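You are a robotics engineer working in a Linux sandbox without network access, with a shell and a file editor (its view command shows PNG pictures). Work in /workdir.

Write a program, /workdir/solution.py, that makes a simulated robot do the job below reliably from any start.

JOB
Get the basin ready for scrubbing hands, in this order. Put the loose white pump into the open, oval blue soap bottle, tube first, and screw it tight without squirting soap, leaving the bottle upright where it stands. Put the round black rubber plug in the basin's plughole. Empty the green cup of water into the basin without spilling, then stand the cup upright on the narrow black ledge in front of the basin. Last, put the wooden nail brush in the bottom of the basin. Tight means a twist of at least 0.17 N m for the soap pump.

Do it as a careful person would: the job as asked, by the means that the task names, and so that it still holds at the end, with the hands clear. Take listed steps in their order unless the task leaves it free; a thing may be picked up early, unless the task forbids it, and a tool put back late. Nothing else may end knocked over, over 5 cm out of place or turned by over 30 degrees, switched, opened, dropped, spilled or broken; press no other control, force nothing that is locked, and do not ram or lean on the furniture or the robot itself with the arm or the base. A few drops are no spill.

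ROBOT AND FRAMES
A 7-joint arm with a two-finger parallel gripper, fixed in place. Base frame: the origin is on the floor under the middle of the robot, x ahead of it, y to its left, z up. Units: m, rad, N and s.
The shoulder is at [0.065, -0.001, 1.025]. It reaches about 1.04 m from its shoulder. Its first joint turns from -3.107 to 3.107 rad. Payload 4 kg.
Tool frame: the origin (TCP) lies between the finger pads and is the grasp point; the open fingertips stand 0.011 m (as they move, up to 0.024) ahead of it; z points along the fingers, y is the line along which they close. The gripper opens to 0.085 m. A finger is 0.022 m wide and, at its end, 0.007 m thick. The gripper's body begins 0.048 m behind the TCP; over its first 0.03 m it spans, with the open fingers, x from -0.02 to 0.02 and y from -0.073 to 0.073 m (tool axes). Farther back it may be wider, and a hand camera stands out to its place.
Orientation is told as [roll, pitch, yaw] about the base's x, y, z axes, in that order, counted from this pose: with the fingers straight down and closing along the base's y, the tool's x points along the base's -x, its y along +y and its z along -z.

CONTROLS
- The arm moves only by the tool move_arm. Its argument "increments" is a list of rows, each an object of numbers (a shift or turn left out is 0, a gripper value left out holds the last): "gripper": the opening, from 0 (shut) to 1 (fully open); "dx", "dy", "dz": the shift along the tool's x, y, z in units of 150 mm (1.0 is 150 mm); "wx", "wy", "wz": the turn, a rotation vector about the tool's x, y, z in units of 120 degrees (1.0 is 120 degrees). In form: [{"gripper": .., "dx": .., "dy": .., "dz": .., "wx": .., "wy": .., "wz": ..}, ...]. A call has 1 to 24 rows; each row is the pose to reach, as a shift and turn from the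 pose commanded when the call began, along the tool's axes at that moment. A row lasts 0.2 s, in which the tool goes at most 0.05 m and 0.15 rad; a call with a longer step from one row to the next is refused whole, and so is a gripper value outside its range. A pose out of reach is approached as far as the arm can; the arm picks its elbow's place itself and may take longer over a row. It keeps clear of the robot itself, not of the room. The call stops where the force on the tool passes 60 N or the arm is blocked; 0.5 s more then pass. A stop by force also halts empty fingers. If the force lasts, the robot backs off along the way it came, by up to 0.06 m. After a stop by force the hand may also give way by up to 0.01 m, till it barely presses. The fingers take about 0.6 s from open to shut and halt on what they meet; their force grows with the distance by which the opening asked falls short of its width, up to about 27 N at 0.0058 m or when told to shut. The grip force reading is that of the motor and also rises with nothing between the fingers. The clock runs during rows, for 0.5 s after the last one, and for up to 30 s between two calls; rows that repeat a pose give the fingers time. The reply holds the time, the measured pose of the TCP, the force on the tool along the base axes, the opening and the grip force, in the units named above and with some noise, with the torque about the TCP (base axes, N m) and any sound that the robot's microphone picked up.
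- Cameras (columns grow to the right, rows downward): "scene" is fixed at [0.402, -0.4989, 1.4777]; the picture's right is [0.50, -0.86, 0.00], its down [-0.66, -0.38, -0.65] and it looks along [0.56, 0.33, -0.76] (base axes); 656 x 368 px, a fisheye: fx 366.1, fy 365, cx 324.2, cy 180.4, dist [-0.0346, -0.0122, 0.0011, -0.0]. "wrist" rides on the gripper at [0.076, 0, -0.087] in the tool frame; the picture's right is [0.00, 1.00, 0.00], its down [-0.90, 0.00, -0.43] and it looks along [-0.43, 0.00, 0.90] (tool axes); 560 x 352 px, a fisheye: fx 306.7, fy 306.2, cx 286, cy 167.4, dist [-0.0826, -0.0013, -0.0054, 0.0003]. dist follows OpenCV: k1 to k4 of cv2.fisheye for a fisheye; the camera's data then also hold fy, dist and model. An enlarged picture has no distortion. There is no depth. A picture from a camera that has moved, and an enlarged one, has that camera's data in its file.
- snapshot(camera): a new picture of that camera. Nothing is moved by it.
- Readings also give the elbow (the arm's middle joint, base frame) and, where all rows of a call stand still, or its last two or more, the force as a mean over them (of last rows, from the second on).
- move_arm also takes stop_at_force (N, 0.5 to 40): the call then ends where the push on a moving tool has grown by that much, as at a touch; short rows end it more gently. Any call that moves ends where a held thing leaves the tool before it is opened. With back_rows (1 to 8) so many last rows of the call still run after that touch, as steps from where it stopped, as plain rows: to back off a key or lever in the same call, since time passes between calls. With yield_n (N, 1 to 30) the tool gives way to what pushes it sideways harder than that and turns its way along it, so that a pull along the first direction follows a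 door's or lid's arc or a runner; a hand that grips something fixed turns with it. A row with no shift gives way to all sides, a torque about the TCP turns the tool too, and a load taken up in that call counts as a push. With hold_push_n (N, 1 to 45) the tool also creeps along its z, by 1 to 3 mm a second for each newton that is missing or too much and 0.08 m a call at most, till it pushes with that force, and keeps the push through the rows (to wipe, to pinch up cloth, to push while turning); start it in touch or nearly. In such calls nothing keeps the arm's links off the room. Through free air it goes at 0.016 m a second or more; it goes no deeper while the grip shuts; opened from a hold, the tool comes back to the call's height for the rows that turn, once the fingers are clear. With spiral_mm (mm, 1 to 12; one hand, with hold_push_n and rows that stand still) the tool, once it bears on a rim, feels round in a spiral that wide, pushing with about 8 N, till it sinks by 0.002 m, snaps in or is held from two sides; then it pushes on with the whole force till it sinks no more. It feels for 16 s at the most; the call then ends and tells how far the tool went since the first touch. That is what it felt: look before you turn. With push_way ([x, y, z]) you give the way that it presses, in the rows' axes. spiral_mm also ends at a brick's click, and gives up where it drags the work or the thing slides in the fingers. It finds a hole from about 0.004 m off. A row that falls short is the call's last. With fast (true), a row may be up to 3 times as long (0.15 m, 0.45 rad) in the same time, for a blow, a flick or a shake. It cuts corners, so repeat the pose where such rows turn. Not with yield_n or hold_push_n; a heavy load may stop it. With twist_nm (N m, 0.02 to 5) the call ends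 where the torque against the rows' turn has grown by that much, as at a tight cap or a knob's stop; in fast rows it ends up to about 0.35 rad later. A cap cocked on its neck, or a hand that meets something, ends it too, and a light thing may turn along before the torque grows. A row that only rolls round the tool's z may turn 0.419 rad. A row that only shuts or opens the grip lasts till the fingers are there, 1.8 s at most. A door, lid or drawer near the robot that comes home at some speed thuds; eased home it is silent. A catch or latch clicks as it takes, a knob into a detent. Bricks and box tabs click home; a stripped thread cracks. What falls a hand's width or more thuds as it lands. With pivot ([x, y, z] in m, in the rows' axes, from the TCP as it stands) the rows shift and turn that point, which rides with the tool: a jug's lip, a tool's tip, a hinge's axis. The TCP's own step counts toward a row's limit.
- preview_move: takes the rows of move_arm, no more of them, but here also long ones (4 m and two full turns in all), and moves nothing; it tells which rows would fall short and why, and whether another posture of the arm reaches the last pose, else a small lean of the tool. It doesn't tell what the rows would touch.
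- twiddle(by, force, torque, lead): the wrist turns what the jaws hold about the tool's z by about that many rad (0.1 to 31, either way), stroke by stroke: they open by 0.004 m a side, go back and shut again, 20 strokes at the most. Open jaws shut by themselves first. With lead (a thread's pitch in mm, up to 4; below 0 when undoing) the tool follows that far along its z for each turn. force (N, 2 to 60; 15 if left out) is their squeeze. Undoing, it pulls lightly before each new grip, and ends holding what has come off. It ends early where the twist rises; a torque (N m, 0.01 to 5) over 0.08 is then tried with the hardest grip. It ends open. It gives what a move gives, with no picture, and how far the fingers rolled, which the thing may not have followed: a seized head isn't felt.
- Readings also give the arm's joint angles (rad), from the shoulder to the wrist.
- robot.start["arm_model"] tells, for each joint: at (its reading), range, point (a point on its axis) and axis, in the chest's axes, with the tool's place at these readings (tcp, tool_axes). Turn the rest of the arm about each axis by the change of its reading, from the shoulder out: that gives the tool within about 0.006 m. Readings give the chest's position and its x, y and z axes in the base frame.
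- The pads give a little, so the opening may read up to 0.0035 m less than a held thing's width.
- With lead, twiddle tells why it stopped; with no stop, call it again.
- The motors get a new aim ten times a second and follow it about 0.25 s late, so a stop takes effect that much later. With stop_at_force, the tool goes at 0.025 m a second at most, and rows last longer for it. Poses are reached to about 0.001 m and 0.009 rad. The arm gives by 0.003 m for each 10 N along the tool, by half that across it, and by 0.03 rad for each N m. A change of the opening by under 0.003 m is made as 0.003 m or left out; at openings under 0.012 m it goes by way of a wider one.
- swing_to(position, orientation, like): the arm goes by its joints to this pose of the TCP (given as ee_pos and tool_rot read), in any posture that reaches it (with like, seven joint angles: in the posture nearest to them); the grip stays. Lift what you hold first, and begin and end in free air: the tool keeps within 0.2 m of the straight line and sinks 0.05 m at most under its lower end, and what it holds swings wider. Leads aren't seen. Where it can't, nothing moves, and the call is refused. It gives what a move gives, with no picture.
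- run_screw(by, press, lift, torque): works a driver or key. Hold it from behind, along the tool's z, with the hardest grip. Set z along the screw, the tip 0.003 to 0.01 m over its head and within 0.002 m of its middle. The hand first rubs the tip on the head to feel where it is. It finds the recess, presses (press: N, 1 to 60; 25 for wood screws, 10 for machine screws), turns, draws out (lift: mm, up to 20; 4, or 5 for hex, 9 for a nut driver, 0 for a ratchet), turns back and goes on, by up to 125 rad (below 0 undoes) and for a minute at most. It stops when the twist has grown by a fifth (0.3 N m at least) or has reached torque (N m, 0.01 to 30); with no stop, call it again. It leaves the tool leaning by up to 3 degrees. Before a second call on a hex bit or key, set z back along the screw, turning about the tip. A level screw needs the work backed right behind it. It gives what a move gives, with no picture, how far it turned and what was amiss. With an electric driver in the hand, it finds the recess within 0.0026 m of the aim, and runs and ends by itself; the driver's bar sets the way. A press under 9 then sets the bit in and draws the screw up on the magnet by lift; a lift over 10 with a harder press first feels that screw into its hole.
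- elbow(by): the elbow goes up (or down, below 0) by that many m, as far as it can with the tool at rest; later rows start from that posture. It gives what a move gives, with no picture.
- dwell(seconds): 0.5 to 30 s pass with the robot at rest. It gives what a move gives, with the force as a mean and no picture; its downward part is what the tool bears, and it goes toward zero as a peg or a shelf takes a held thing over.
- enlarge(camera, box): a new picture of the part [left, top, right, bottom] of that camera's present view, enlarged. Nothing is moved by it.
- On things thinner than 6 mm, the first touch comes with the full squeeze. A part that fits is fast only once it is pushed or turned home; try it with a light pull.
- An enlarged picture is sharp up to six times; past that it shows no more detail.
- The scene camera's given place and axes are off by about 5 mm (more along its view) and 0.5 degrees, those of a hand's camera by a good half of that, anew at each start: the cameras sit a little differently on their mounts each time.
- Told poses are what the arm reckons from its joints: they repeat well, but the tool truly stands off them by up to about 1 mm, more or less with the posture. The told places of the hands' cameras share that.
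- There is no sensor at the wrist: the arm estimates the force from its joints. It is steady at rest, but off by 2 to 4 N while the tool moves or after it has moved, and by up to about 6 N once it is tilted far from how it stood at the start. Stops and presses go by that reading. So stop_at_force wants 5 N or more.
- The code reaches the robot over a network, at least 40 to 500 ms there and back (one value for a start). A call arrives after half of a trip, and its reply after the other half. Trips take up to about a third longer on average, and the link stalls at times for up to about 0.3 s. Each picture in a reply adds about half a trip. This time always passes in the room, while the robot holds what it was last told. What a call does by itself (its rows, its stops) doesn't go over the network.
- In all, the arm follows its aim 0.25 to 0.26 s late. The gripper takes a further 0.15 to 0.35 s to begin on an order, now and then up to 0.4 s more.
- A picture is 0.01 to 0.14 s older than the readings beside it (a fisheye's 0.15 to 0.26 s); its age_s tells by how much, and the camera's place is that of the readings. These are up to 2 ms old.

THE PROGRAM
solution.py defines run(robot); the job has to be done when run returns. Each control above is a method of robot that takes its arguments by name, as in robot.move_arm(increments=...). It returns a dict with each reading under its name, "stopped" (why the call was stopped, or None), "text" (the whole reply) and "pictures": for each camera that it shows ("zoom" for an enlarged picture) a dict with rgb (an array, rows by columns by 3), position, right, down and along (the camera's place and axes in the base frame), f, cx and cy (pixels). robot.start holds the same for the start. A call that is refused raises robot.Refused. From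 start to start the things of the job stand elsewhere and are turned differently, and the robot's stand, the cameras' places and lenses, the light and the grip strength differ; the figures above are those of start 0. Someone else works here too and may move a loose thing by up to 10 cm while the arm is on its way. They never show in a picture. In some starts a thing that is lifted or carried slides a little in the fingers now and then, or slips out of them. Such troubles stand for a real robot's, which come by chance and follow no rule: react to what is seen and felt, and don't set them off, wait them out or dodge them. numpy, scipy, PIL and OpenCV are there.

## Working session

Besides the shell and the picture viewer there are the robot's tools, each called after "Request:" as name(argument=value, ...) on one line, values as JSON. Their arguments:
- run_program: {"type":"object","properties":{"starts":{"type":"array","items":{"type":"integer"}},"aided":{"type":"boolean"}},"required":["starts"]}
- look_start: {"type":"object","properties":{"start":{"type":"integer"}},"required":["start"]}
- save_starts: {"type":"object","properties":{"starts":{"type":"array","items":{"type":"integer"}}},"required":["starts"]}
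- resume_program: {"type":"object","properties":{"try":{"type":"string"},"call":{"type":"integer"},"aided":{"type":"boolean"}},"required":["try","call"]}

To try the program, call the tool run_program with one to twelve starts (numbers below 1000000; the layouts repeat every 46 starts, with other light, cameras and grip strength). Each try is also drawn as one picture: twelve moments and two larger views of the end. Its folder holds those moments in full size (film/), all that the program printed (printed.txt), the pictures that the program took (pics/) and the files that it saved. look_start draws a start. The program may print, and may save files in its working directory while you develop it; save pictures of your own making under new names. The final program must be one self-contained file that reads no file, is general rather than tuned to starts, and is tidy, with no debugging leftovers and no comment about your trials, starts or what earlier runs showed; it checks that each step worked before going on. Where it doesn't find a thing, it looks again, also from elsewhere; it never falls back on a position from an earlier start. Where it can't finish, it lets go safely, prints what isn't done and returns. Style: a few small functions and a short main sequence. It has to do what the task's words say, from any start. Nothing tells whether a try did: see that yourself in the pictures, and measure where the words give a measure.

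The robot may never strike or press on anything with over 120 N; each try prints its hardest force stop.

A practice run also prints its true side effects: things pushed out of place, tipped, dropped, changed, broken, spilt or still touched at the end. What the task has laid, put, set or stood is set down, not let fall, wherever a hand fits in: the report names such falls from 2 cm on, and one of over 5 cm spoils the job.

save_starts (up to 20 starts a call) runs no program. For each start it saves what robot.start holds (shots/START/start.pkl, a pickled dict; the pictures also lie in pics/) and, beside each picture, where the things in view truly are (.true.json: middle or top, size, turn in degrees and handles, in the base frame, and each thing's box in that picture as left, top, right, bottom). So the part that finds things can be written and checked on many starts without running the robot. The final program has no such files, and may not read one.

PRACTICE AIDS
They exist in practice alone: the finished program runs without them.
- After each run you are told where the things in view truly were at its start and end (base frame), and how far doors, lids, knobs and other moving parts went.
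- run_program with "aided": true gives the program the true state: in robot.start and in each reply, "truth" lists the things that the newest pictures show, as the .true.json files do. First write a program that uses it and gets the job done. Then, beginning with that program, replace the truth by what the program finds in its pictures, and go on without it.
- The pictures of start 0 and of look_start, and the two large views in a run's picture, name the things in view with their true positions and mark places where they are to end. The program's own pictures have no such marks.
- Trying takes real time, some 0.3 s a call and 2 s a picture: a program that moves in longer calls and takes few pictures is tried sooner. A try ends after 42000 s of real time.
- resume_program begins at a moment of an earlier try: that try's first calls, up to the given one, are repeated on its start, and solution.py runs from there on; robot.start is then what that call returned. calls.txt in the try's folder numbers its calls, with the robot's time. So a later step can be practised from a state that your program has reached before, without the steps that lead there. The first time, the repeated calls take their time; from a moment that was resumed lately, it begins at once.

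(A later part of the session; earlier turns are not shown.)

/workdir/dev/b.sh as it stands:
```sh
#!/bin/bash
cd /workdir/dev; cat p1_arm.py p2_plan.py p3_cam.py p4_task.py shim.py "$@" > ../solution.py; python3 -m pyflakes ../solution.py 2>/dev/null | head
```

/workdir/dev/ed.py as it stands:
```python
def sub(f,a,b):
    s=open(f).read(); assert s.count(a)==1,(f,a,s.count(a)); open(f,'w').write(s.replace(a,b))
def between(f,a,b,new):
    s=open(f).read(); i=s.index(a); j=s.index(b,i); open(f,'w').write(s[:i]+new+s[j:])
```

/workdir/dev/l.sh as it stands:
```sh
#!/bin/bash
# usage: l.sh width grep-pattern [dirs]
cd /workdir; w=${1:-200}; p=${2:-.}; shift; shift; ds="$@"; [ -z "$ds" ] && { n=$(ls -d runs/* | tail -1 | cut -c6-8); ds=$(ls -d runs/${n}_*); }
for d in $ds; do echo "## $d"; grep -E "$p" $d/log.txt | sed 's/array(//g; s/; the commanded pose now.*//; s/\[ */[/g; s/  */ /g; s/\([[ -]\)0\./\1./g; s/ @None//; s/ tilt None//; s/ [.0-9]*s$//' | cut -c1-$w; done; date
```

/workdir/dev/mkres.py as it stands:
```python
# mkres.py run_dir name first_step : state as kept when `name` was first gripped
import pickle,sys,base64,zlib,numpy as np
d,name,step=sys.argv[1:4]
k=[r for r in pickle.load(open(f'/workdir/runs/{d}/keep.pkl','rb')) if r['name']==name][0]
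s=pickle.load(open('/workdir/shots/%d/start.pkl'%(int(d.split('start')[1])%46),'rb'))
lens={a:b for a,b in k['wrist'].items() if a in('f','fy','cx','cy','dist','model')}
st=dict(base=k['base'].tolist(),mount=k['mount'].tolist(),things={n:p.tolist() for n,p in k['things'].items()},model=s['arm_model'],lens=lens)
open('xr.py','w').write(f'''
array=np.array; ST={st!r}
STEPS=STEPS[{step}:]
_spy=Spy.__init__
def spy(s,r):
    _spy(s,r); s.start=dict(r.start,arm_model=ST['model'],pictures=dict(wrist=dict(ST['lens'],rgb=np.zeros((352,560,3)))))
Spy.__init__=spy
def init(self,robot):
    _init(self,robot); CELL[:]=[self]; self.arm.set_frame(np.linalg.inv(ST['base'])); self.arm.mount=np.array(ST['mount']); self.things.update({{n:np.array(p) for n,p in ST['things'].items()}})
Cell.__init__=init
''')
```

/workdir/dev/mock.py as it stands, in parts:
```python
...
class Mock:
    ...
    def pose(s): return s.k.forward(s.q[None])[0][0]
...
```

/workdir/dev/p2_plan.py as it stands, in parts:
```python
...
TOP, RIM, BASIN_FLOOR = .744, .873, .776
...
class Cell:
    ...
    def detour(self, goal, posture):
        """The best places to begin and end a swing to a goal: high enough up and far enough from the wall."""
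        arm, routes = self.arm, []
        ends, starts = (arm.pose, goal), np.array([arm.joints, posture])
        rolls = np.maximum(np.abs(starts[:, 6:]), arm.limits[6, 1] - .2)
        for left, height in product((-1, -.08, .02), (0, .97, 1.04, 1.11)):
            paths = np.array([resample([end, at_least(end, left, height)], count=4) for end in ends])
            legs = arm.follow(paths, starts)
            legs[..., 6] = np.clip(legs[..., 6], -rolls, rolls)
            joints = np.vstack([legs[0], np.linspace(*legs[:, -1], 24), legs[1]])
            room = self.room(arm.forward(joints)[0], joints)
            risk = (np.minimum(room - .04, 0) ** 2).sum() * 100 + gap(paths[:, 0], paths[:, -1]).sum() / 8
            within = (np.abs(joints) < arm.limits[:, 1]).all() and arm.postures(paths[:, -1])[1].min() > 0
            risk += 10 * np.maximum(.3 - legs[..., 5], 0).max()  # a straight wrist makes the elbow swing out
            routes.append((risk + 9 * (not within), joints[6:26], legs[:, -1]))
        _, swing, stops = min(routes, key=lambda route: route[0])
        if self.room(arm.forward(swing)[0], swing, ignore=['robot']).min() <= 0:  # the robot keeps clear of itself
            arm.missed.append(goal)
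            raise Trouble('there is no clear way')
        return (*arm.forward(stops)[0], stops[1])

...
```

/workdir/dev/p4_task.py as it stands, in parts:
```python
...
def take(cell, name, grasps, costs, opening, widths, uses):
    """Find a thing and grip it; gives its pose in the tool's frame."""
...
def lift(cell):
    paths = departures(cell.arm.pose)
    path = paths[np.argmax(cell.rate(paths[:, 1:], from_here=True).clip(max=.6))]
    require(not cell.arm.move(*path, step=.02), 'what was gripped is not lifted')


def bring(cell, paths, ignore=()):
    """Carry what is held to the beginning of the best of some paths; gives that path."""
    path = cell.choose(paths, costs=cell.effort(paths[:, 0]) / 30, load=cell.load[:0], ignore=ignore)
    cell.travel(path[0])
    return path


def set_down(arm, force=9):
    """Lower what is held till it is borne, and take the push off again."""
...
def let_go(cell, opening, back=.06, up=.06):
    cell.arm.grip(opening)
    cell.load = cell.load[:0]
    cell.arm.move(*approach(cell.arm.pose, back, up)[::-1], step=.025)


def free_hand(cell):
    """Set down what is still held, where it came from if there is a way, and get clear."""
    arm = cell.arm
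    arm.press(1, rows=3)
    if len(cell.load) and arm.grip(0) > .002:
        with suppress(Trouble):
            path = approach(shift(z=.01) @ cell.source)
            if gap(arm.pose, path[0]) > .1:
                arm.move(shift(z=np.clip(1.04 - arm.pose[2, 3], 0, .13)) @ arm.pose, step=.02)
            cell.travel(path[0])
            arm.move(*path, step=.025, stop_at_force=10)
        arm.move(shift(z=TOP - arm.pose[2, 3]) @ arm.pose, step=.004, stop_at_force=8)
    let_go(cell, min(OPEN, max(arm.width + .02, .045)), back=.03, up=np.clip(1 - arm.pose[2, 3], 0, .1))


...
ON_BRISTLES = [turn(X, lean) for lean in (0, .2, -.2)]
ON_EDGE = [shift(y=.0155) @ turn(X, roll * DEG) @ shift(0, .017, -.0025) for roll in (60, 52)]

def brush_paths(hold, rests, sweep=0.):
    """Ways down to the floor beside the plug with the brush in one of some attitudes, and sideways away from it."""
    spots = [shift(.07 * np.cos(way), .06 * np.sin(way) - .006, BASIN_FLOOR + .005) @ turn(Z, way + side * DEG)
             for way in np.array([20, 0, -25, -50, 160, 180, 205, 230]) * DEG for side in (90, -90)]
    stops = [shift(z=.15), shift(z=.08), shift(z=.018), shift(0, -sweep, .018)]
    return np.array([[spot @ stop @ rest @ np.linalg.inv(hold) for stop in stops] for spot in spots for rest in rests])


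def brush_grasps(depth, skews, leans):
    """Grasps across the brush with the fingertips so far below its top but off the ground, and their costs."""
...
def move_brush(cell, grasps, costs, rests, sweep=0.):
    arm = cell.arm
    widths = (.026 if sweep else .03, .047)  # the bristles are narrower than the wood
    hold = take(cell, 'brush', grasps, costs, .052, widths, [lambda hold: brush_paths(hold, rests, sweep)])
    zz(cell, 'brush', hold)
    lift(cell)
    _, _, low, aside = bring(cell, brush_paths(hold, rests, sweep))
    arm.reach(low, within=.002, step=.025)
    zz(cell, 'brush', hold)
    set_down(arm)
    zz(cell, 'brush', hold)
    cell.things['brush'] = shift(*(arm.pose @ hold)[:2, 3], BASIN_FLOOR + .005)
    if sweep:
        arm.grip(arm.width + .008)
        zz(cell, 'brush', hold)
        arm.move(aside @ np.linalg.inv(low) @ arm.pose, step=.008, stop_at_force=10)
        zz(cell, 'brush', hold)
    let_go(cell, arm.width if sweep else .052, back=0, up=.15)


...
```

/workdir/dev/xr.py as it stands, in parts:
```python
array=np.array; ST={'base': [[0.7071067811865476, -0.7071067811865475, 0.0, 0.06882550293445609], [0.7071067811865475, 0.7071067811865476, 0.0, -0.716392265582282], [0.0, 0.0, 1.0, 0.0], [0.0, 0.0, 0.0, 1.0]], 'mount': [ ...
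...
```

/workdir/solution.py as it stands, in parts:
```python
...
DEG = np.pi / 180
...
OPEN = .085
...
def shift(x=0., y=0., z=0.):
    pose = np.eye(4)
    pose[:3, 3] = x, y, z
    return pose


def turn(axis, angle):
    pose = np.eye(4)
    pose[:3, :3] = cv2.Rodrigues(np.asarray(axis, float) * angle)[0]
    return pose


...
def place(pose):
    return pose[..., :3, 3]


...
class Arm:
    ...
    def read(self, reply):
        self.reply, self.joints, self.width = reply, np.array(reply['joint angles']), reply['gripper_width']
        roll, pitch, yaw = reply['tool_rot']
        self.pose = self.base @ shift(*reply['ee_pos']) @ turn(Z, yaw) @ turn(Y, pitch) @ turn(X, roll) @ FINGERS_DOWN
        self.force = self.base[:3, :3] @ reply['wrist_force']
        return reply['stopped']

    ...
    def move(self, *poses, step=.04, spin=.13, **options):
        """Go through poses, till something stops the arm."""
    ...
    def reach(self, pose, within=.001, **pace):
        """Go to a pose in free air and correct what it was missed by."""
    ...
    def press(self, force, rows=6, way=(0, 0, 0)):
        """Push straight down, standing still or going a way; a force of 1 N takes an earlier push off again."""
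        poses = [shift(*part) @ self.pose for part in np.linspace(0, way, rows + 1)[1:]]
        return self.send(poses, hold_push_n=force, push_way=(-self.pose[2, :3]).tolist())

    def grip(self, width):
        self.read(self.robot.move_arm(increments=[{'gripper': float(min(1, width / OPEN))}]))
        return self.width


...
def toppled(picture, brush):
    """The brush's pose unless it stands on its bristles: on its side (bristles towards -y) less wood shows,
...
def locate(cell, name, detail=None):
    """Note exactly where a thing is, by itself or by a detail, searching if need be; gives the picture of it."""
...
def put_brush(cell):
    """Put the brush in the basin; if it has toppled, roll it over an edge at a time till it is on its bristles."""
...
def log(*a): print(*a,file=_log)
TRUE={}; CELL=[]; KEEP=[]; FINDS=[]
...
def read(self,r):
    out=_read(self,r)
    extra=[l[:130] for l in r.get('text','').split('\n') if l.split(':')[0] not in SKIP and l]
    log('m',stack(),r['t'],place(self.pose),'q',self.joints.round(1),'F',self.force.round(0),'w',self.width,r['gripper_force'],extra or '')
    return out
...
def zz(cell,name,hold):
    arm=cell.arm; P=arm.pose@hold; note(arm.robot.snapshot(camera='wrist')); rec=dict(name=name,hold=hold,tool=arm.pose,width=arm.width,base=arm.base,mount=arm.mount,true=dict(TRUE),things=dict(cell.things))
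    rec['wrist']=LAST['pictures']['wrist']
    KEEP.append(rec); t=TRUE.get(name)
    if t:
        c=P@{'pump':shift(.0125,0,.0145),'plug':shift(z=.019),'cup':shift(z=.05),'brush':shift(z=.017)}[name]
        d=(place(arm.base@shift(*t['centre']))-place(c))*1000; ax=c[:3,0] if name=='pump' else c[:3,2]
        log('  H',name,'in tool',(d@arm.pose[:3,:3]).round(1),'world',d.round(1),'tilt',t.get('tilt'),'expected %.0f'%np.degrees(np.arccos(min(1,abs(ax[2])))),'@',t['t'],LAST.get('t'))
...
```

```bash
cd /workdir && head -5 runs/073_start239/calls.txt; head -3 runs/073_start239/log.txt | cut -c1-200; tail -30 runs/070_start236/solution.py | cut -c1-200; head -3 runs/070_start236/log.txt | cut -c1-200; grep -n "" runs/070_start236/calls.txt | sed -n '350,356p'; sed -n '322,327p' runs/073_start239/calls.txt
```

```text
1 0.2 s snapshot
2 5.4 s move_arm
3 6.3 s move_arm
4 6.6 s enlarge
5 16.7 s swing_to
m set_frame<__init__<__init_ 637.9 [0.156  0.52   1.0044] q [ 1.2  0.4  0.1  1.8 -0.8  0.9 -2.8] F [-2.  1. -1.] w 0.0457 0.0 
m set_frame<init 637.9 [-0.1886 -0.2384  1.0044] q [ 1.2  0.4  0.1  1.8 -0.8  0.9 -2.8] F [-2. -0. -1.] w 0.0457 0.0 
===== put_brush [ 1.0621  0.3253 -5.6662]
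Cell.__init__=init
_require=require
def require(c,why):
    if not c: log('!!',why,stack())
    _require(c,why)
_attempt=attempt
def attempt(cell,step,loose):
    log('=====',step.__name__,place(cell.arm.mount)*1000); return _attempt(cell,step,loose)
_run=run
def run(robot):
    note(robot.start)
    try: _run(Spy(robot))
    except Exception as e: log('FAILED',traceback.format_exc()); print('FAILED',repr(e))
    pickle.dump(KEEP,open('keep.pkl','wb')); pickle.dump(FINDS,open('finds.pkl','wb'))

array=np.array; ST={'base': [[0.7071067811865475, -0.7071067811865476, 0.0, 0.11953896642795572], [0.7071067811865476, 0.7071067811865475, 0.0, -0.7668384381600091], [0.0, 0.0, 1.0, 0.0], [0.0, 0.0, 0
STEPS=STEPS[5:]
_spy=Spy.__init__
def spy(s,r):
    _spy(s,r); s.start=dict(r.start,arm_model=ST['model'],pictures=dict(wrist=dict(ST['lens'],rgb=np.zeros((352,560,3)))))
Spy.__init__=spy
def init(self,robot):
    _init(self,robot); CELL[:]=[self]; self.arm.set_frame(np.linalg.inv(ST['base'])); self.arm.mount=np.array(ST['mount']); self.things.update({n:np.array(p) for n,p in ST['things'].items()})
Cell.__init__=init
def put_brush2(cell):
    cell.things['brush']=shift(-.0635,.0172,.781); cell.things['plug']=cell.things['plughole']
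    for _ in range(5):
        if toppled(locate(cell, 'brush'), cell.things['brush']) is None: return
        move_brush(cell, *brush_grasps(.011, [0], (0, -8, -16, -24)), ON_EDGE, sweep=.03)
STEPS=[(put_brush2,[],'x')]
m set_frame<__init__<__init_ 632.9 [0.4293 0.6538 0.9132] q [ 0.9  1.  -0.   0.8 -0.4  1.1  1. ] F [ 0. -1. -0.] w 0.0847 0.1 ['2.27 times; it has an f, cx and cy of its own']
m set_frame<init 632.9 [-0.0392 -0.001   0.9132] q [ 0.9  1.  -0.   0.8 -0.4  1.1  1. ] F [ 1. -1. -0.] w 0.0847 0.1 ['2.27 times; it has an f, cx and cy of its own']
===== put_brush2 [ 0.479  -0.4304 -0.0001]
350:350 631.5 s move_arm
351:351 632.8 s move_arm
352:352 632.9 s enlarge
353:353 634.3 s move_arm
354:354 635.1 s move_arm
355:355 635.3 s enlarge
356:356 636.9 s move_arm
322 633.6 s move_arm
323 635.2 s move_arm
324 637.9 s move_arm
325 641.2 s move_arm
326 644.4 s move_arm
327 646.5 s move_arm
```

```bash
cd /workdir/dev && cat > e.py <<'EOF'
from ed import *
f='p4_task.py'
sub(f,"ON_EDGE = [shift(y=.0155) @ turn(X, roll * DEG) @ shift(0, .017, -.0025) for roll in (60, 52)]","ON_EDGE = [shift(y=.0155) @ turn(X, 70 * DEG) @ shift(0, .017, -.004)]")
sub(f,"np.array([20, 0, -25, -50, 160, 180, 205, 230])","np.array([20, 0, -25, 180, 205, 230])")
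sub(f,"brush_grasps(.011, [0], (0, -8, -16, -24))","brush_grasps(.014, [0], (-8, -16, -24, -32))")
sub(f,"""    if sweep:
        arm.grip(arm.width + .008)
""","""    if sweep:
        arm.move(shift(z=.003) @ arm.pose)
        arm.grip(arm.width + .008)
""")
EOF
python3 e.py && python3 mkres.py 065_start236 brush 5 && cat >> xr.py <<'EOF'
def put_brush2(cell):
    cell.things['brush']=shift(-.0635,.0172,.781); cell.things['plug']=cell.things['plughole']
    for _ in range(5):
        if toppled(locate(cell, 'brush'), cell.things['brush']) is None: return
        move_brush(cell, *brush_grasps(.014, [0], (-8, -16, -24, -32)), ON_EDGE, sweep=.03)
STEPS=[(put_brush2,[],'x')]
EOF
./b.sh xr.py; python3 -c "import ast;ast.parse(open('/workdir/solution.py').read())"
```

```text
(no output)
```

Request:
resume_program(try="065_start236", call=352, aided=true)

```text
start 236: the program ran to its end; ended at 669 s after 32 calls; force stops 0; side effects: nail brush tipped; picture: runs/074_start236/film.png
truly, at the start (base frame, m): blue soap bottle middle [0.289, 0.441, 0.805], turned -51.0 degrees; rubber basin plug middle [0.401, 0.296, 0.763], turned -152.0 degrees; plughole top [0.454, 0.62, 0.772], turned -45.0 degrees; plastic cup middle [0.554, 0.321, 0.794], turned 95.0 degrees; white basin middle [0.457, 0.627, 0.808], turned -45.0 degrees; basin ledge top [0.284, 0.454, 0.744], turned -45.0 degrees; nail brush middle [0.232, 0.516, 0.761], turned -150.0 degrees; basin top [0.457, 0.627, 0.78], turned -45.0 degrees
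truly, at the end (base frame, m): blue soap bottle middle [0.296, 0.446, 0.805], turned -55.0 degrees; rubber basin plug middle [0.454, 0.621, 0.791], turned 76.0 degrees; plughole top [0.454, 0.62, 0.772], turned -45.0 degrees; plastic cup middle [0.361, 0.374, 0.794], turned 118.0 degrees; white basin middle [0.457, 0.627, 0.808], turned -45.0 degrees; nail brush middle [0.421, 0.683, 0.798], turned -155.0 degrees; basin top [0.457, 0.627, 0.78], turned -45.0 degrees; tap knob middle [0.532, 0.697, 1.034], turned to 0.0 degrees (shut 0.0, open 90.0); soap pump head middle [0.295, 0.454, 0.895], slid to -0.0 (shut 0.0, open 0.011); soap pump middle [0.296, 0.446, 0.813], turned -175.0 degrees
truly, parts that move: tap knob turns from 0 (shut) to 90 (open) degrees: 0 at the start, 0 to 0 on the way, 0 at the end; soap pump head slides from 0 (shut) to 11 (open) mm: -0 at the start, -0 to 0.7 on the way, -0 at the end; spare pump head slides from 0 (shut) to 11 (open) mm: -0 at the start, -0 to -0 on the way, -0 at the end
put_brush2: there is no way to take the brush
put_brush2: there is no way to take the brush
put_brush2: there is no way to take the brush
put_brush2: there is no way to take the brush
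Not done: x
```

```bash
cd /workdir && dev/l.sh 170 '!!|=====|^  H|^  f.*brush' runs/074_start236 | head -20; cd dev; python3 t60.py '(70,)' '(-8,-16,-24,-32)' .014 | head -20
```

```text
## runs/074_start236
===== put_brush2 [.479 -.4304 -.0001]
 f look_at<locate<put_brush2 brush .50 [-.0632 .017 ] 70 off .4 err [2.5 3.2] -0 z .798 tilt 177
 f look_at<locate<take<move_b brush .51 [-.0634 .0169] 70 off .2 err [2.3 3.1] -0 z .798 tilt 177
!! there is no way to take the brush take<move_brush<put_brush2
 f look_at<locate<put_brush2 brush .51 [-.0631 .0174] 70 off .5 err [2.7 3.6] -0 z .798 tilt 177
 f look_at<locate<take<move_b brush .51 [-.0633 .0171] 70 off .4 err [2.4 3.3] -0 z .798 tilt 177
!! there is no way to take the brush take<move_brush<put_brush2
 f look_at<locate<put_brush2 brush .51 [-.0633 .0175] 70 off .4 err [2.4 3.7] -0 z .798 tilt 177
 f look_at<locate<take<move_b brush .52 [-.0632 .0174] 70 off .2 err [2.5 3.6] -0 z .798 tilt 177
!! there is no way to take the brush take<move_brush<put_brush2
 f look_at<locate<put_brush2 brush .50 [-.063 .0175] 70 off .5 err [2.7 3.7] -0 z .798 tilt 177
 f look_at<locate<take<move_b brush .51 [-.0633 .0174] 70 off .2 err [2.5 3.6] -0 z .798 tilt 177
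!! there is no way to take the brush take<move_brush<put_brush2
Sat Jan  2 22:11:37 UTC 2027
15
2 [ 0.03 -0.67] -135   8  7 | 24 31 |  8 24 |  8 24 |  7 -- |  7  8 |  7  8 |  7 24 |
20 [ 0.02 -0.62] -135   8 31 | 24 32 |  8 32 |  8 32 | 24 -- | 24  8 | 15  8 | 15  8 |
0 [ 0.07 -0.72] -45   8  7 |  8  7 |  8 24 |  8 24 |  7 -- |  7  8 |  7  8 |  7 24 |
22 [ 0.07 -0.68] -45   8  7 | 24 31 |  8 31 |  8 24 |  7 -- |  7  8 |  7  8 |  7 24 |
5 [ 0.07 -0.67] -45   8 31 | 24 31 |  8 32 |  8 24 |  7 -- |  7  8 |  7  8 |  7 24 |
11 [ 0.07 -0.62] -45   8 31 | 24 32 |  8 32 |  8 24 |  7 -- | 24  8 |  7  8 |  7  8 |
7 [ 0.07 -0.6 ] -90   8 31 | 24 32 |  8 32 |  8 32 |  7 -- | 24  8 |  7  8 |  7  8 |
44 [ 0.12 -0.77] -45   8  7 |  8  7 |  8  7 | -- 32 |  7 -- |  7  8 |  7  8 |  7 24 |
4 [ 0.12 -0.73] -45   8  7 |  8  7 |  8 24 |  8 24 |  7 -- |  7  8 |  7  8 |  7 24 |
9 [ 0.12 -0.67] -45   8 31 |  8 31 |  8 31 |  8 24 |  7 -- |  7  8 |  7  8 |  7 24 |
1 [ 0.11 -0.63] -45   8 31 |  8 32 |  8 31 |  8 24 |  7 -- | 24  8 |  7  8 |  7 24 |
25 [ 0.16 -0.67] -45   8 31 |  8 31 |  8 31 |  8 24 |  7 -- |  7  8 |  7  8 |  7 24 |
6 [ 0.17 -0.72] -45   8  7 |  8 31 |  8 24 |  8 24 |  7 -- |  7  8 |  7  8 |  7 24 |
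8 [ 0.17 -0.67] -45   8 31 |  8 31 |  8 31 |  8 24 |  7 -- |  7  8 |  7  8 |  7 24 |
33 [ 0.17 -0.62] -45  24 31 |  8 32 |  8 31 |  8 24 |  7 -- | 24  8 |  7  8 |  7 24 |
```

```bash
cd /workdir/dev && python3 mkres.py 065_start236 brush 5 && cat >> xr.py <<'EOF'
def put_brush2(cell):
    if 'once' not in TRUE: cell.things['brush']=shift(-.0635,.0172,.781); cell.things['plug']=cell.things['plughole']
    TRUE['once']=1
    put_brush(cell)
STEPS=[(put_brush2,[],'x')]
EOF
./b.sh xr.py; python3 -c "import ast;ast.parse(open('/workdir/solution.py').read())"
```

```text
(no output)
```

Request:
resume_program(try="065_start236", call=352, aided=true)

```text
start 236: the program ran to its end; ended at 855 s after 157 calls; force stops 0; side effects: nail brush tipped; picture: runs/075_start236/film.png
truly, at the start (base frame, m): blue soap bottle middle [0.289, 0.441, 0.805], turned -51.0 degrees; rubber basin plug middle [0.401, 0.296, 0.763], turned -152.0 degrees; plughole top [0.454, 0.62, 0.772], turned -45.0 degrees; plastic cup middle [0.554, 0.321, 0.794], turned 95.0 degrees; white basin middle [0.457, 0.627, 0.808], turned -45.0 degrees; basin ledge top [0.284, 0.454, 0.744], turned -45.0 degrees; nail brush middle [0.232, 0.516, 0.761], turned -150.0 degrees; basin top [0.457, 0.627, 0.78], turned -45.0 degrees
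truly, at the end (base frame, m): blue soap bottle middle [0.296, 0.446, 0.805], turned -55.0 degrees; rubber basin plug middle [0.454, 0.621, 0.791], turned 76.0 degrees; plughole top [0.454, 0.62, 0.772], turned -45.0 degrees; plastic cup middle [0.361, 0.374, 0.794], turned 118.0 degrees; white basin middle [0.457, 0.627, 0.808], turned -45.0 degrees; nail brush middle [0.525, 0.574, 0.799], turned -114.0 degrees; basin top [0.457, 0.627, 0.78], turned -45.0 degrees; tap knob middle [0.532, 0.697, 1.034], turned to 0.0 degrees (shut 0.0, open 90.0); soap pump head middle [0.295, 0.454, 0.895], slid to -0.0 (shut 0.0, open 0.011)
truly, parts that move: tap knob turns from 0 (shut) to 90 (open) degrees: 0 at the start, 0 to 0 on the way, 0 at the end; soap pump head slides from 0 (shut) to 11 (open) mm: -0 at the start, -0 to -0 on the way, -0 at the end; spare pump head slides from 0 (shut) to 11 (open) mm: -0 at the start, -0 to -0 on the way, -0 at the end
put_brush2: what was gripped is not lifted
put_brush2: there is no clear way
put_brush2: there is no clear way
put_brush2: there is no clear way
Not done: x
```

```bash
cd /workdir && dev/l.sh 150 '!!|=====|^  H|^  f.*brush'  | head -70
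```

```text
## runs/075_start236
===== put_brush2 [.479 -.4304 -.0001]
 f look_at<locate<take<move_b brush .60 [-.0634 .0173] 70 off .1 err [2.3 3.5] -0 z .798 tilt 177
 f still_there<close_in<take< brush .78 [-.0642 .0179] 70 off 1.1 err [1.5 4.1] -0 z .798 tilt 177
 f still_there<close_in<take< brush .70 [-.0659 .0193] 73 off 3.2 err [-.1 5.5] 3 z .798 tilt 177
 f still_there<close_in<take< brush .69 [-.0655 .0202] 70 off 3.6 err [.2 6.4] -0 z .798 tilt 177
 H brush in tool [-3.5 .3 -.9] world [-.9 -3.5 . ] tilt 177 expected 0 @ None None
 H brush in tool [-4.4 -.4 -1.2] world [-2.3 -3.9 . ] tilt 165 expected 11 @ None None
 H brush in tool [-3.4 -.1 -1.3] world [-1.5 -3.3 .4] tilt 166 expected 11 @ None None
 f look_at<locate<put_brush<p brush .60 [.0659 -.0184] 67 off 14.1 err [2.2 2.4] -0 z .798 tilt 177
 f look_at<locate<put_brush<p brush .60 [.066 -.0176] 67 off .8 err [2.3 3.2] -0 z .798 tilt 177
 f look_at<locate<take<move_b brush .60 [.0659 -.0179] 67 off .3 err [2.2 3. ] -0 z .798 tilt 177
 f still_there<close_in<take< brush .78 [.0635 -.0158] 67 off 3.2 err [-.2 5.1] -0 z .798 tilt 177
 f still_there<close_in<take< brush .70 [.0635 -.0158] 67 off 3.2 err [-.2 5.1] -0 z .798 tilt 177
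 f still_there<close_in<take< brush .65 [.0638 -.0147] 70 off 3.8 err [.1 6.2] 3 z .798 tilt 177
 H brush in tool [-1.4 . -1.4] world [-.8 -1.6 1. ] tilt 172 expected 0 @ None None
 H brush in tool [-2.1 .4 -.1] world [-.2 -2.1 -.6] tilt 118 expected 70 @ None None
 H brush in tool [-1.6 -.3 -1.2] world [.5 -1.8 .6] tilt 118 expected 70 @ None None
 H brush in tool [-3.8 2.9 14.1] world [-11.6 . -9.3] tilt 177 expected 70 @ None None
 H brush in tool [-10.3 -11.2 39.5] world [-41.3 .4 -9. ] tilt 177 expected 70 @ None None
 f look_at<locate<put_brush<p brush .54 [-.0906 -.0027] -87 off 6.2 err [.5 3.3] -0 z .799 tilt 177
 f look_at<locate<take<move_b brush .55 [-.0901 -.0027] -87 off .5 err [1. 3.3] -0 z .799 tilt 177
 f still_there<close_in<take< brush .80 [-.0882 -.0016] -87 off 2.2 err [3. 4.4] -0 z .799 tilt 177
 f still_there<close_in<take< brush .69 [-.0872 -.0015] -87 off 3.2 err [4. 4.5] -0 z .799 tilt 177
 f still_there<close_in<take< brush .64 [-.0892 -.0006] -84 off 2.2 err [1.9 5.4] 3 z .799 tilt 177
 H brush in tool [1. -4.1 -5. ] world [-2.5 -.5 6. ] tilt 163 expected 0 @ None None
!! what was gripped is not lifted lift<move_brush<put_brush<
 f survey<locate<take<move_br brush .39 [-.1888 -.1416] -6 off 378.4 err [-100.5 -129.9] 71 z .799 tilt 176
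 f survey<locate<take<move_br brush .35 [.2523 -.3501] -90 off 109.8 err [340.6 -338.4] -13 z .799 tilt 176
 f survey<locate<take<move_br brush .34 [.0477 -.1777] 0 off 167.2 err [136.1 -166. ] 77 z .799 tilt 176
 f survey<locate<take<move_br brush .31 [.1199 -.1376] 12 off 175.0 err [208.3 -125.9] 89 z .799 tilt 176
 f survey<locate<take<move_br brush .95 [-.0862 -.01 ] -78 off 86.8 err [2.1 1.6] -1 z .799 tilt 176
 f look_at<locate<take<move_b brush .70 [-.0889 -.0092] -77 off 2.8 err [-.5 2.5] -0 z .799 tilt 176
 f still_there<close_in<take< brush .87 [-.0895 -.0062] -77 off 3.0 err [-1.2 5.4] -0 z .799 tilt 176
 f still_there<close_in<take< brush .81 [-.0893 -.0072] -77 off 2.0 err [-1. 4.4] -0 z .799 tilt 176
 f still_there<close_in<take< brush .71 [-.0895 -.0062] -77 off 3.0 err [-1.2 5.4] -0 z .799 tilt 176
 H brush in tool [-1.4 -.1 -4.5] world [.5 -2.5 4. ] tilt 177 expected 0 @ None None
 H brush in tool [-1.7 .2 -5.3] world [.6 -3. 4.6] tilt 172 expected 11 @ None None
 H brush in tool [-1.4 .4 -5.6] world [.6 -2.8 5. ] tilt 172 expected 11 @ None None
 f look_at<locate<put_brush<p brush .57 [-.0624 -.0215] -63 off 10.1 err [.5 -1.3] -0 z .798 tilt 177
 f look_at<locate<take<move_b brush .57 [-.0628 -.0158] -63 off 5.7 err [.1 4.3] -0 z .798 tilt 177
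 f still_there<close_in<take< brush .79 [-.0628 -.0158] -63 off .0 err [.1 4.3] -0 z .798 tilt 177
 f still_there<close_in<take< brush .64 [-.0624 -.0144] -63 off 1.4 err [.5 5.7] -0 z .798 tilt 177
 f still_there<close_in<take< brush .60 [-.0646 -.0145] -63 off 2.2 err [-1.7 5.7] -0 z .798 tilt 177
 H brush in tool [-1.4 -1.9 -1.1] world [-.8 -2.2 1. ] tilt 172 expected 0 @ None None
 H brush in tool [-2.2 -1.4 1.1] world [1.4 -1.5 -2. ] tilt 118 expected 70 @ None None
 H brush in tool [-2. -1.4 1.2] world [1.3 -1.3 -2. ] tilt 118 expected 70 @ None None
 H brush in tool [-13.3 -8.2 12.5] world [12.5 -5.8 -14.5] tilt 175 expected 70 @ None None
 H brush in tool [-19.6 5.3 36.2] world [38.8 3.8 -14.2] tilt 177 expected 70 @ None None
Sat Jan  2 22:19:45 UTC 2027
```

```bash
cd /workdir && tail -32 runs/075_start236/log.txt | cut -c1-190; grep -n -B6 -A6 "not lifted" runs/075_start236/log.txt | cut -c1-260
```

```text
  f still_there<close_in<take< brush 0.79 [-0.0628 -0.0158] -63 off 0.0 err [0.1 4.3] -0  z 0.798 tilt 177 @None 0.1s
m close_in<take<move_brush<p 814.8 [-0.0279 -0.0608  0.8804] q [ 0.9  0.9 -0.1  1.  -0.1  1.   0.3] F [ 1. -1.  3.] w 0.0521 0.1 
  f still_there<close_in<take< brush 0.64 [-0.0624 -0.0144] -63 off 1.4 err [0.5 5.7] -0  z 0.798 tilt 177 @None 0.1s
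m close_in<take<move_brush<p 816.9 [-0.0357 -0.0555  0.8517] q [ 0.9  0.9 -0.1  1.  -0.1  0.9  0.3] F [-0. -2.  1.] w 0.0521 0.1 
  f still_there<close_in<take< brush 0.60 [-0.0646 -0.0145] -63 off 2.2 err [-1.7  5.7] -0  z 0.798 tilt 177 @None 0.1s
m close_in<take<move_brush<p 819.0 [-0.0425 -0.0501  0.8234] q [ 0.9  1.  -0.1  1.  -0.1  0.9  0.3] F [ 0. -1.  3.] w 0.0521 0.1 
m grip<close_in<take<move_br 820.8 [-0.0422 -0.0496  0.8254] q [ 0.9  1.  -0.1  1.  -0.1  0.9  0.3] F [1. 1. 5.] w 0.0281 30.8 
  H brush in tool [-1.4 -1.9 -1.1] world [-0.8 -2.2  1. ] tilt 172 expected 0 @ None None
m lift<move_brush<put_brush< 823.4 [-0.0419 -0.0499  0.9937] q [ 1.   0.9 -0.1  0.7 -0.1  1.3  0.2] F [ 2.  0. -1.] w 0.0281 31.4 
m reach<travel<bring<move_br 824.6 [ 0.0196 -0.0503  0.9933] q [ 0.8  0.8 -0.1  0.8 -0.1  1.3  0.3] F [-0.  1. -1.] w 0.0281 30.8 
m swing<travel<bring<move_br 829.4 [ 0.0647 -0.0276  0.9629] q [ 1.3  1.   0.   1.1  1.2  1.2 -0.6] F [ 3. -3.  3.] w 0.0281 30.5 
m reach<move_brush<put_brush 831.4 [ 0.0646 -0.0288  0.8315] q [ 1.4  1.2  0.1  1.1  1.2  1.2 -0.8] F [ 2. -0.  3.] w 0.0281 30.8 
  H brush in tool [-2.2 -1.4  1.1] world [ 1.4 -1.5 -2. ] tilt 118 expected 70 @ None None
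m press<set_down<move_brush< 834.1 [ 0.0649 -0.0285  0.819 ] q [ 1.4  1.2  0.1  1.1  1.2  1.1 -0.8] F [ 3. -1.  5.] w 0.0281 30.9 
m press<set_down<move_brush< 835.5 [ 0.0647 -0.029   0.8224] q [ 1.4  1.2  0.1  1.1  1.2  1.1 -0.8] F [1. 0. 2.] w 0.0281 30.8 
  H brush in tool [-2.  -1.4  1.2] world [ 1.3 -1.3 -2. ] tilt 118 expected 70 @ None None
m move_brush<put_brush<put_b 836.5 [ 0.0647 -0.0287  0.8261] q [ 1.4  1.2  0.1  1.1  1.2  1.1 -0.8] F [ 2. -0.  2.] w 0.0281 30.5 
m grip<move_brush<put_brush< 837.8 [ 0.0647 -0.0287  0.8259] q [ 1.4  1.2  0.1  1.1  1.2  1.1 -0.8] F [ 3. -0.  3.] w 0.0361 0.0 
  H brush in tool [-13.3  -8.2  12.5] world [ 12.5  -5.8 -14.5] tilt 175 expected 70 @ None None
m move_brush<put_brush<put_b 839.8 [ 0.0363 -0.039   0.8256] q [ 1.4  1.2  0.1  1.1  1.2  1.2 -0.8] F [ 3. -0.  2.] w 0.0361 0.1 
  H brush in tool [-19.6   5.3  36.2] world [ 38.8   3.8 -14.2] tilt 177 expected 70 @ None None
m grip<let_go<move_brush<put 840.9 [ 0.0366 -0.039   0.8255] q [ 1.4  1.2  0.1  1.1  1.2  1.2 -0.8] F [ 3. -0.  2.] w 0.0361 0.1 
m let_go<move_brush<put_brus 842.9 [ 0.036  -0.0397  0.9759] q [ 1.4  1.   0.   1.1  1.1  1.3 -0.5] F [1. 1. 1.] w 0.0361 0.0 
m press<free_hand 844.2 [ 0.0355 -0.0396  0.9764] q [ 1.4  1.   0.   1.1  1.1  1.3 -0.5] F [1. 1. 2.] w 0.0361 0.1 
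m grip<let_go<free_hand 845.7 [ 0.0356 -0.0396  0.9765] q [ 1.4  1.   0.   1.1  1.1  1.3 -0.5] F [1. 1. 2.] w 0.0559 0.1 
m let_go<free_hand 846.9 [ 0.015  -0.0558  1.0115] q [ 1.4  0.9  0.   1.   1.1  1.4 -0.5] F [2. 0. 2.] w 0.0559 0.0 ['the forearm leant on something, up to 11 N']
m press<free_hand 848.4 [ 0.0154 -0.0556  1.012 ] q [ 1.4  0.9  0.   1.   1.1  1.4 -0.5] F [2. 0. 2.] w 0.0559 0.1 ['the forearm leant on something, up to 11 N']
m grip<let_go<free_hand 849.6 [ 0.0161 -0.0556  1.0122] q [ 1.4  0.9  0.   1.   1.1  1.4 -0.5] F [3. 0. 2.] w 0.076 0.1 ['the forearm leant on something, up to 15 N']
m let_go<free_hand 850.9 [ 0.0249 -0.0675  1.0137] q [ 1.4  0.9  0.   1.   1.1  1.4 -0.5] F [ 1. -0.  2.] w 0.076 0.1 ['the forearm leant on something, up to 66 N', 'hardest press of base, t
m press<free_hand 852.4 [ 0.0248 -0.0672  1.0134] q [ 1.4  0.9  0.   1.   1.1  1.4 -0.5] F [ 2. -0.  3.] w 0.076 0.0 ['the forearm leant on something, up to 16 N', 'hardest press of base, tr
m grip<let_go<free_hand 853.6 [ 0.0246 -0.0671  1.0137] q [ 1.4  0.9  0.   1.   1.1  1.4 -0.5] F [1. 0. 4.] w 0.0847 0.0 ['the forearm leant on something, up to 10 N', 'hardest press of base
m let_go<free_hand 854.8 [ 0.0317 -0.077   1.0158] q [ 1.4  0.9  0.   1.   1.1  1.5 -0.4] F [1. 1. 2.] w 0.0847 0.1 ['the forearm leant on something, up to 69 N', 'hardest press of base, tru
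71-m close_in<take<move_brush<p 728.4 [-0.0751 -0.0491  0.851 ] q [ 1.   0.9 -0.   1.1 -0.3  0.8 -0.1] F [ 1. -1.  2.] w 0.0524 0.1 
72-  f still_there<close_in<take< brush 0.64 [-0.0892 -0.0006] -84 off 2.2 err [1.9 5.4] 3  z 0.799 tilt 177 @None 0.1s
73-m close_in<take<move_brush<p 730.6 [-0.0835 -0.0424  0.8226] q [ 1.   1.  -0.   1.1 -0.3  0.8 -0.1] F [ 2. -0.  2.] w 0.0524 0.2 
74-m grip<close_in<take<move_br 732.3 [-0.0827 -0.0409  0.8281] q [ 1.   1.  -0.   1.1 -0.3  0.8 -0.1] F [2. 0. 6.] w 0.0281 31.0 
75-  H brush in tool [ 1.  -4.1 -5. ] world [-2.5 -0.5  6. ] tilt 163 expected 0 @ None None
76-m lift<move_brush<put_brush< 734.1 [-0.0824 -0.0413  0.9069] q [ 1.   0.9  0.   1.  -0.3  1.  -0.1] F [ 1. -1.  1.] w 0.0 24.9 ['stopped in row 5: the held thing left the tool; the commanded pose is now the measured one']
77:!! what was gripped is not lifted lift<move_brush<put_brush<
78-m press<free_hand 735.3 [-0.0824 -0.0413  0.9071] q [ 1.   0.9  0.   1.  -0.3  1.  -0.1] F [ 1. -1.  1.] w 0.0 24.0 
79-m grip<free_hand 736.1 [-0.0824 -0.0413  0.907 ] q [ 1.   0.9  0.   1.  -0.3  1.  -0.1] F [ 1. -1.  1.] w 0.0 24.1 
80-m grip<let_go<free_hand 737.6 [-0.0824 -0.0413  0.907 ] q [ 1.   0.9  0.   1.  -0.3  1.  -0.1] F [ 1. -1.  1.] w 0.0456 0.0 
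81-m let_go<free_hand 739.2 [-0.0735 -0.0497  1.0276] q [ 1.   0.8  0.   0.8 -0.2  1.2 -0.2] F [ 0. -1. -0.] w 0.0456 0.0 
82-m reach<travel<go_over<surve 741.9 [ 0.1695 -0.2717  1.0828] q [ 0.8  0.1  0.1  1.6 -0.   1.1  0. ] F [1. 0. 0.] w 0.0456 0.1 
83-m grip<go_over<survey<locate 743.2 [ 0.1691 -0.2714  1.0826] q [ 0.8  0.1  0.1  1.6 -0.   1.1  0. ] F [1. 0. 0.] w 0.0 25.2 
```

```bash
cd /workdir/dev && cat > e.py <<'EOF'
from ed import *
f='p4_task.py'
sub(f,"""        arm.move(shift(z=.003) @ arm.pose)
""","")
sub(f,"stops = [shift(z=.15), shift(z=.08)","stops = [shift(0, -sweep, .15), shift(z=.08)")
sub(f,"""    let_go(cell, min(OPEN, max(arm.width + .02, .045)), back=.03, up=np.clip(1 - arm.pose[2, 3], 0, .1))""",
"""    up = np.clip(1 - arm.pose[2, 3], 0, .1)
    let_go(cell, max(arm.width + .02, .045), back=up / 3, up=up)""")
sub('p2_plan.py',"product((-1, -.08, .02), (0,","product((-1, -.08, .02, .12), (0,")
EOF
python3 e.py && python3 mkres.py 065_start236 brush 5 && cat >> xr.py <<'EOF'
def roll(cell,roll,leans,depth,more,force):
    arm=cell.arm; sweep=.03
    rests=[shift(y=.0155) @ turn(X, roll * DEG) @ shift(0, .017, -.004)]
    hold = take(cell, 'brush', *brush_grasps(depth,[0],leans), .052, (.026,.047), [lambda hold: brush_paths(hold, rests, sweep)])
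    zz(cell, 'brush', hold); T=[TRUE['brush']['tilt']]
    lift(cell)
    _, _, low, aside = bring(cell, brush_paths(hold, rests, sweep))
    arm.reach(low, within=.002, step=.025)
    set_down(arm)
    zz(cell, 'brush', hold); T.append(TRUE['brush']['tilt']); z=TRUE['brush']['centre'][2]
    cell.things['brush'] = shift(*(arm.pose @ hold)[:2, 3], BASIN_FLOOR + .005)
    if force: arm.press(force)
    arm.grip(arm.width + more)
    zz(cell, 'brush', hold); T.append(TRUE['brush']['tilt'])
    arm.move(aside @ np.linalg.inv(low) @ arm.pose, step=.008, stop_at_force=10)
    zz(cell, 'brush', hold); T.append(TRUE['brush']['tilt'])
    th=np.degrees(np.arcsin(abs(arm.pose[2,1])))
    let_go(cell, arm.width, back=0, up=.15)
    return T,z,round(th),place(low)[:2].round(2)
_orient=orient
def orient(picture,name,pose):
    P=_orient(picture,name,pose)
    return P@turn(Z,np.pi) if TRUE.get('flip') else P
def exp(cell):
    cell.things['brush']=shift(-.0635,.0172,.781); cell.things['plug']=cell.things['plughole']
    VARS=[(70,(-8,),.014,.006,0),(70,(-8,),.011,.004,0),(78,(-16,),.013,.006,0),(66,(0,),.012,.006,0),(70,(-8,),.014,.006,6)]
    n={'side':0,'back':0}; was=None
    for k in range(26):
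        try:
            locate(cell,'brush'); t=TRUE['brush']['tilt']; state='up' if t<30 else 'side' if t<130 else 'back'
            TRUE['flip']=state=='side' and was=='up' and k%2
            v=(55,(0,-8,-16,-24),.014,.008,0) if state=='up' or TRUE['flip'] else VARS[n[state]%len(VARS)]
            if state!='up' and not TRUE['flip']: n[state]+=1
            was=state
            log('  R try',k,state,t,TRUE['flip'],v)
            log('  R ->',roll(cell,*v))
        except Trouble as e:
            log('  R',e); free_hand(cell)
            with suppress(Trouble): move_brush(cell, *brush_grasps(.023, (0, 15, -15), (0, 12, -12, 24, -24, 33, -33)), ON_BRISTLES)
        TRUE['flip']=False
STEPS=[(exp,[],'x')]
EOF
./b.sh xr.py; python3 -c "import ast;ast.parse(open('/workdir/solution.py').read())"
```

```text
(no output)
```

Request:
resume_program(try="065_start236", call=352, aided=true)

```text
start 236: the program ran to its end; ended at 1934 s after 951 calls; force stops 0; side effects: nail brush tipped; picture: runs/076_start236/film.png
truly, at the start (base frame, m): blue soap bottle middle [0.289, 0.441, 0.805], turned -51.0 degrees; rubber basin plug middle [0.401, 0.296, 0.763], turned -152.0 degrees; plughole top [0.454, 0.62, 0.772], turned -45.0 degrees; plastic cup middle [0.554, 0.321, 0.794], turned 95.0 degrees; white basin middle [0.457, 0.627, 0.808], turned -45.0 degrees; basin ledge top [0.284, 0.454, 0.744], turned -45.0 degrees; nail brush middle [0.232, 0.516, 0.761], turned -150.0 degrees; basin top [0.457, 0.627, 0.78], turned -45.0 degrees
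truly, at the end (base frame, m): blue soap bottle middle [0.296, 0.446, 0.805], turned -55.0 degrees; rubber basin plug middle [0.454, 0.62, 0.792], turned 36.0 degrees; plughole top [0.454, 0.62, 0.772], turned -45.0 degrees; plastic cup middle [0.361, 0.374, 0.794], turned 118.0 degrees; white basin middle [0.457, 0.627, 0.808], turned -45.0 degrees; nail brush middle [0.496, 0.591, 0.798], turned 87.0 degrees; basin top [0.457, 0.627, 0.78], turned -45.0 degrees; soap pump head middle [0.295, 0.454, 0.895], slid to -0.0 (shut 0.0, open 0.011); soap pump middle [0.296, 0.446, 0.813], turned -175.0 degrees; tap knob middle [0.532, 0.697, 1.034], turned to 0.0 degrees (shut 0.0, open 90.0)
truly, parts that move: tap knob turns from 0 (shut) to 90 (open) degrees: 0 at the start, 0 to 0 on the way, 0 at the end; soap pump head slides from 0 (shut) to 11 (open) mm: -0 at the start, -0 to -0 on the way, -0 at the end; spare pump head slides from 0 (shut) to 11 (open) mm: -0 at the start, -0 to -0 on the way, -0 at the end
```

```bash
cd /workdir && dev/l.sh 150 '^  R|leant'  | head -70
```

```text
## runs/076_start236
 R try 0 back 177 False (70, (-8,), .014, .006, 0)
 R there is no way to take the brush
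 R try 1 back 177 False (70, (-8,), .011, .004, 0)
 R -> ([173, 117, 114, 76], .804, 62, [-.05, -.05]))
 R try 2 side 76 False (70, (-8,), .014, .006, 0)
 R -> ([81, 13, 15, 3], .806, 62, [-.05, -.04]))
 R try 3 up 3 False (55, (0, -8, -16, -24), .014, .008, 0)
 R what was gripped is not lifted
 R try 4 up 3 False (55, (0, -8, -16, -24), .014, .008, 0)
 R -> ([3, 51, 68, 75], .802, 46, [.06, -.05]))
 R try 5 side 75 1 (55, (0, -8, -16, -24), .014, .008, 0)
 R what was gripped is not lifted
 R try 6 side 81 False (70, (-8,), .011, .004, 0)
 R there is no way to take the brush
 R try 7 side 77 False (78, (-16,), .013, .006, 0)
 R there is no way to take the brush
 R try 8 side 76 False (66, (0,), .012, .006, 0)
 R there is no way to take the brush
 R try 9 side 76 False (70, (-8,), .014, .006, 6)
 R there is no way to take the brush
 R try 10 side 81 False (70, (-8,), .014, .006, 0)
 R there is no way to take the brush
 R try 11 side 76 False (70, (-8,), .011, .004, 0)
 R there is no way to take the brush
 R try 12 side 80 False (78, (-16,), .013, .006, 0)
 R there is no way to take the brush
 R try 13 side 77 False (66, (0,), .012, .006, 0)
 R there is no way to take the brush
 R try 14 side 86 False (70, (-8,), .014, .006, 6)
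 R there is no way to take the brush
 R try 15 side 87 False (70, (-8,), .014, .006, 0)
 R there is no way to take the brush
 R try 16 side 76 False (70, (-8,), .011, .004, 0)
 R there is no way to take the brush
 R try 17 side 76 False (78, (-16,), .013, .006, 0)
 R there is no way to take the brush
 R try 18 side 75 False (66, (0,), .012, .006, 0)
 R there is no way to take the brush
 R try 19 side 76 False (70, (-8,), .014, .006, 6)
 R there is no way to take the brush
 R try 20 side 76 False (70, (-8,), .014, .006, 0)
 R there is no way to take the brush
 R try 21 side 75 False (70, (-8,), .011, .004, 0)
 R there is no way to take the brush
 R try 22 side 76 False (78, (-16,), .013, .006, 0)
 R there is no way to take the brush
 R try 23 side 75 False (66, (0,), .012, .006, 0)
 R there is no way to take the brush
 R try 24 side 76 False (70, (-8,), .014, .006, 6)
 R there is no way to take the brush
 R try 25 side 81 False (70, (-8,), .014, .006, 0)
 R there is no way to take the brush
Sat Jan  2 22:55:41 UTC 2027
```

```bash
cd /workdir && dev/l.sh 150 '^  R|^  f look|^  H|!!'  | sed -n '24,75p'
```

```text
 H brush in tool [-1.1 -3.8 -.8] world [-3.8 -1.4 . ] tilt 81 expected 0 @ None None
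 H brush in tool [-1. -4.1 -.2] world [-2. -1. 3.6] tilt 13 expected 70 @ None None
 H brush in tool [-2. .9 1.7] world [-1.5 -1.5 -1.8] tilt 15 expected 70 @ None None
 H brush in tool [-5.1 -5.2 20.6] world [-21.2 .5 -5.5] tilt 3 expected 69 @ None None
 R -> ([81, 13, 15, 3], .806, 62, [-.05, -.04]))
 f look_at<locate<exp brush .72 [-.0704 -.0049] -91 off 24.9 err [1. 1.1] 0 z .798 tilt 3
 f look_at<locate<exp brush .84 [-.0707 -.0047] -91 off .3 err [.7 1.3] 0 z .798 tilt 3
 R try 3 up 3 False (55, (0, -8, -16, -24), .014, .008, 0)
 f look_at<locate<take<roll<e brush .83 [-.0707 -.0047] -92 off .0 err [.7 1.3] -1 z .798 tilt 3
 H brush in tool [1.3 .7 -.3] world [-.7 -1.3 . ] tilt 3 expected 0 @ None None
!! what was gripped is not lifted lift<roll<exp
 R what was gripped is not lifted
 f look_at<locate<take<move_b brush .80 [-.0604 -.004 ] 81 off 2.0 err [1.1 .6] 0 z .798 tilt 3
 H brush in tool [. -1. -3.1] world [-1.1 -.6 3. ] tilt 3 expected 0 @ None None
 H brush in tool [. -.6 -3.3] world [-.6 -.9 3.2] tilt 3 expected 0 @ None None
 H brush in tool [.7 -1.1 -2.9] world [-1.1 -. 3. ] tilt 3 expected 0 @ None None
 f look_at<locate<exp brush .88 [-.0705 -.0045] -90 off 1.5 err [1.6 .8] -0 z .798 tilt 3
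 R try 4 up 3 False (55, (0, -8, -16, -24), .014, .008, 0)
 f look_at<locate<take<roll<e brush .88 [-.0705 -.0045] -91 off .0 err [1.6 .8] -1 z .798 tilt 3
 H brush in tool [1.5 .8 -.3] world [-.9 -1.5 . ] tilt 3 expected 0 @ None None
!! refused swing_to it found no way there; nothing moved {'position': [.479, .523, .969]), 'orientation': [-.839, -.177, -2.598]), 'like': [.542, 1.02
!! refused swing_to it found no way there; nothing moved {'position': [.439, .584, .95 ]), 'orientation': [-.027, .448, -.947]), 'like': [.792, 1.003,
 H brush in tool [.4 -.1 .2] world [-.1 .4 -.1] tilt 51 expected 55 @ None None
 H brush in tool [1.2 1.4 1.6] world [-.1 .8 -2.3] tilt 68 expected 55 @ None None
 H brush in tool [9.7 -13.2 20. ] world [-21.1 13.9 -5.5] tilt 75 expected 54 @ None None
 R -> ([3, 51, 68, 75], .802, 46, [.06, -.05]))
 f look_at<locate<exp brush .54 [.0496 -.0222] 62 off 12.4 err [-.6 2.1] 0 z .798 tilt 75
 R try 5 side 75 1 (55, (0, -8, -16, -24), .014, .008, 0)
 f look_at<locate<take<roll<e brush .54 [.0508 -.0223] 62 off 2.1 err [.5 2. ] 0 z .798 tilt 75
 H brush in tool [-2.1 1.7 -.3] world [.6 -2.6 -. ] tilt 75 expected 0 @ None None
!! what was gripped is not lifted lift<roll<exp
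 R what was gripped is not lifted
 f look_at<locate<take<move_b brush .57 [.0407 -.0207] 63 off .9 err [1.1 1.6] 0 z .797 tilt 76
 H brush in tool [-.3 -6.1 -9.1] world [-.2 -.2 11. ] tilt 122 expected 0 @ None None
 H brush in tool [-.5 -5.9 -8.8] world [-.3 -.4 10.6] tilt 122 expected 0 @ None None
 H brush in tool [-.6 -6.4 -8.7] world [-.8 -.2 10.8] tilt 123 expected 0 @ None None
 f look_at<locate<exp brush .56 [.0566 -.0265] 67 off 8.6 err [1.4 1.4] 1 z .798 tilt 81
 R try 6 side 81 False (70, (-8,), .011, .004, 0)
 f look_at<locate<take<roll<e brush .58 [.0558 -.0264] 67 off .6 err [.6 1.5] 1 z .798 tilt 81
!! there is no way to take the brush take<roll<exp
 R there is no way to take the brush
 f look_at<locate<take<move_b brush .57 [.0557 -.0261] 67 off .6 err [.5 1.8] 1 z .798 tilt 81
 H brush in tool [3.7 -10.3 -. ] world [-9.7 5. 1. ] tilt 90 expected 0 @ None None
 H brush in tool [4. -10.5 .6] world [-9.6 5.8 .4] tilt 90 expected 0 @ None None
 H brush in tool [4.2 -10.4 -.9] world [-9.6 5.5 2. ] tilt 89 expected 0 @ None None
 f look_at<locate<exp brush .55 [.0526 -.0229] 81 off 14.2 err [1.7 2.2] 0 z .798 tilt 77
 f look_at<locate<exp brush .57 [.0513 -.0234] 81 off .9 err [.4 1.7] -0 z .798 tilt 77
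 R try 7 side 77 False (78, (-16,), .013, .006, 0)
 f look_at<locate<take<roll<e brush .58 [.0513 -.0234] 81 off 1.5 err [.4 1.7] -0 z .798 tilt 77
!! there is no way to take the brush take<roll<exp
 R there is no way to take the brush
 f look_at<locate<take<move_b brush .59 [.0513 -.0236] 81 off 1.3 err [.3 1.4] -0 z .798 tilt 77
```

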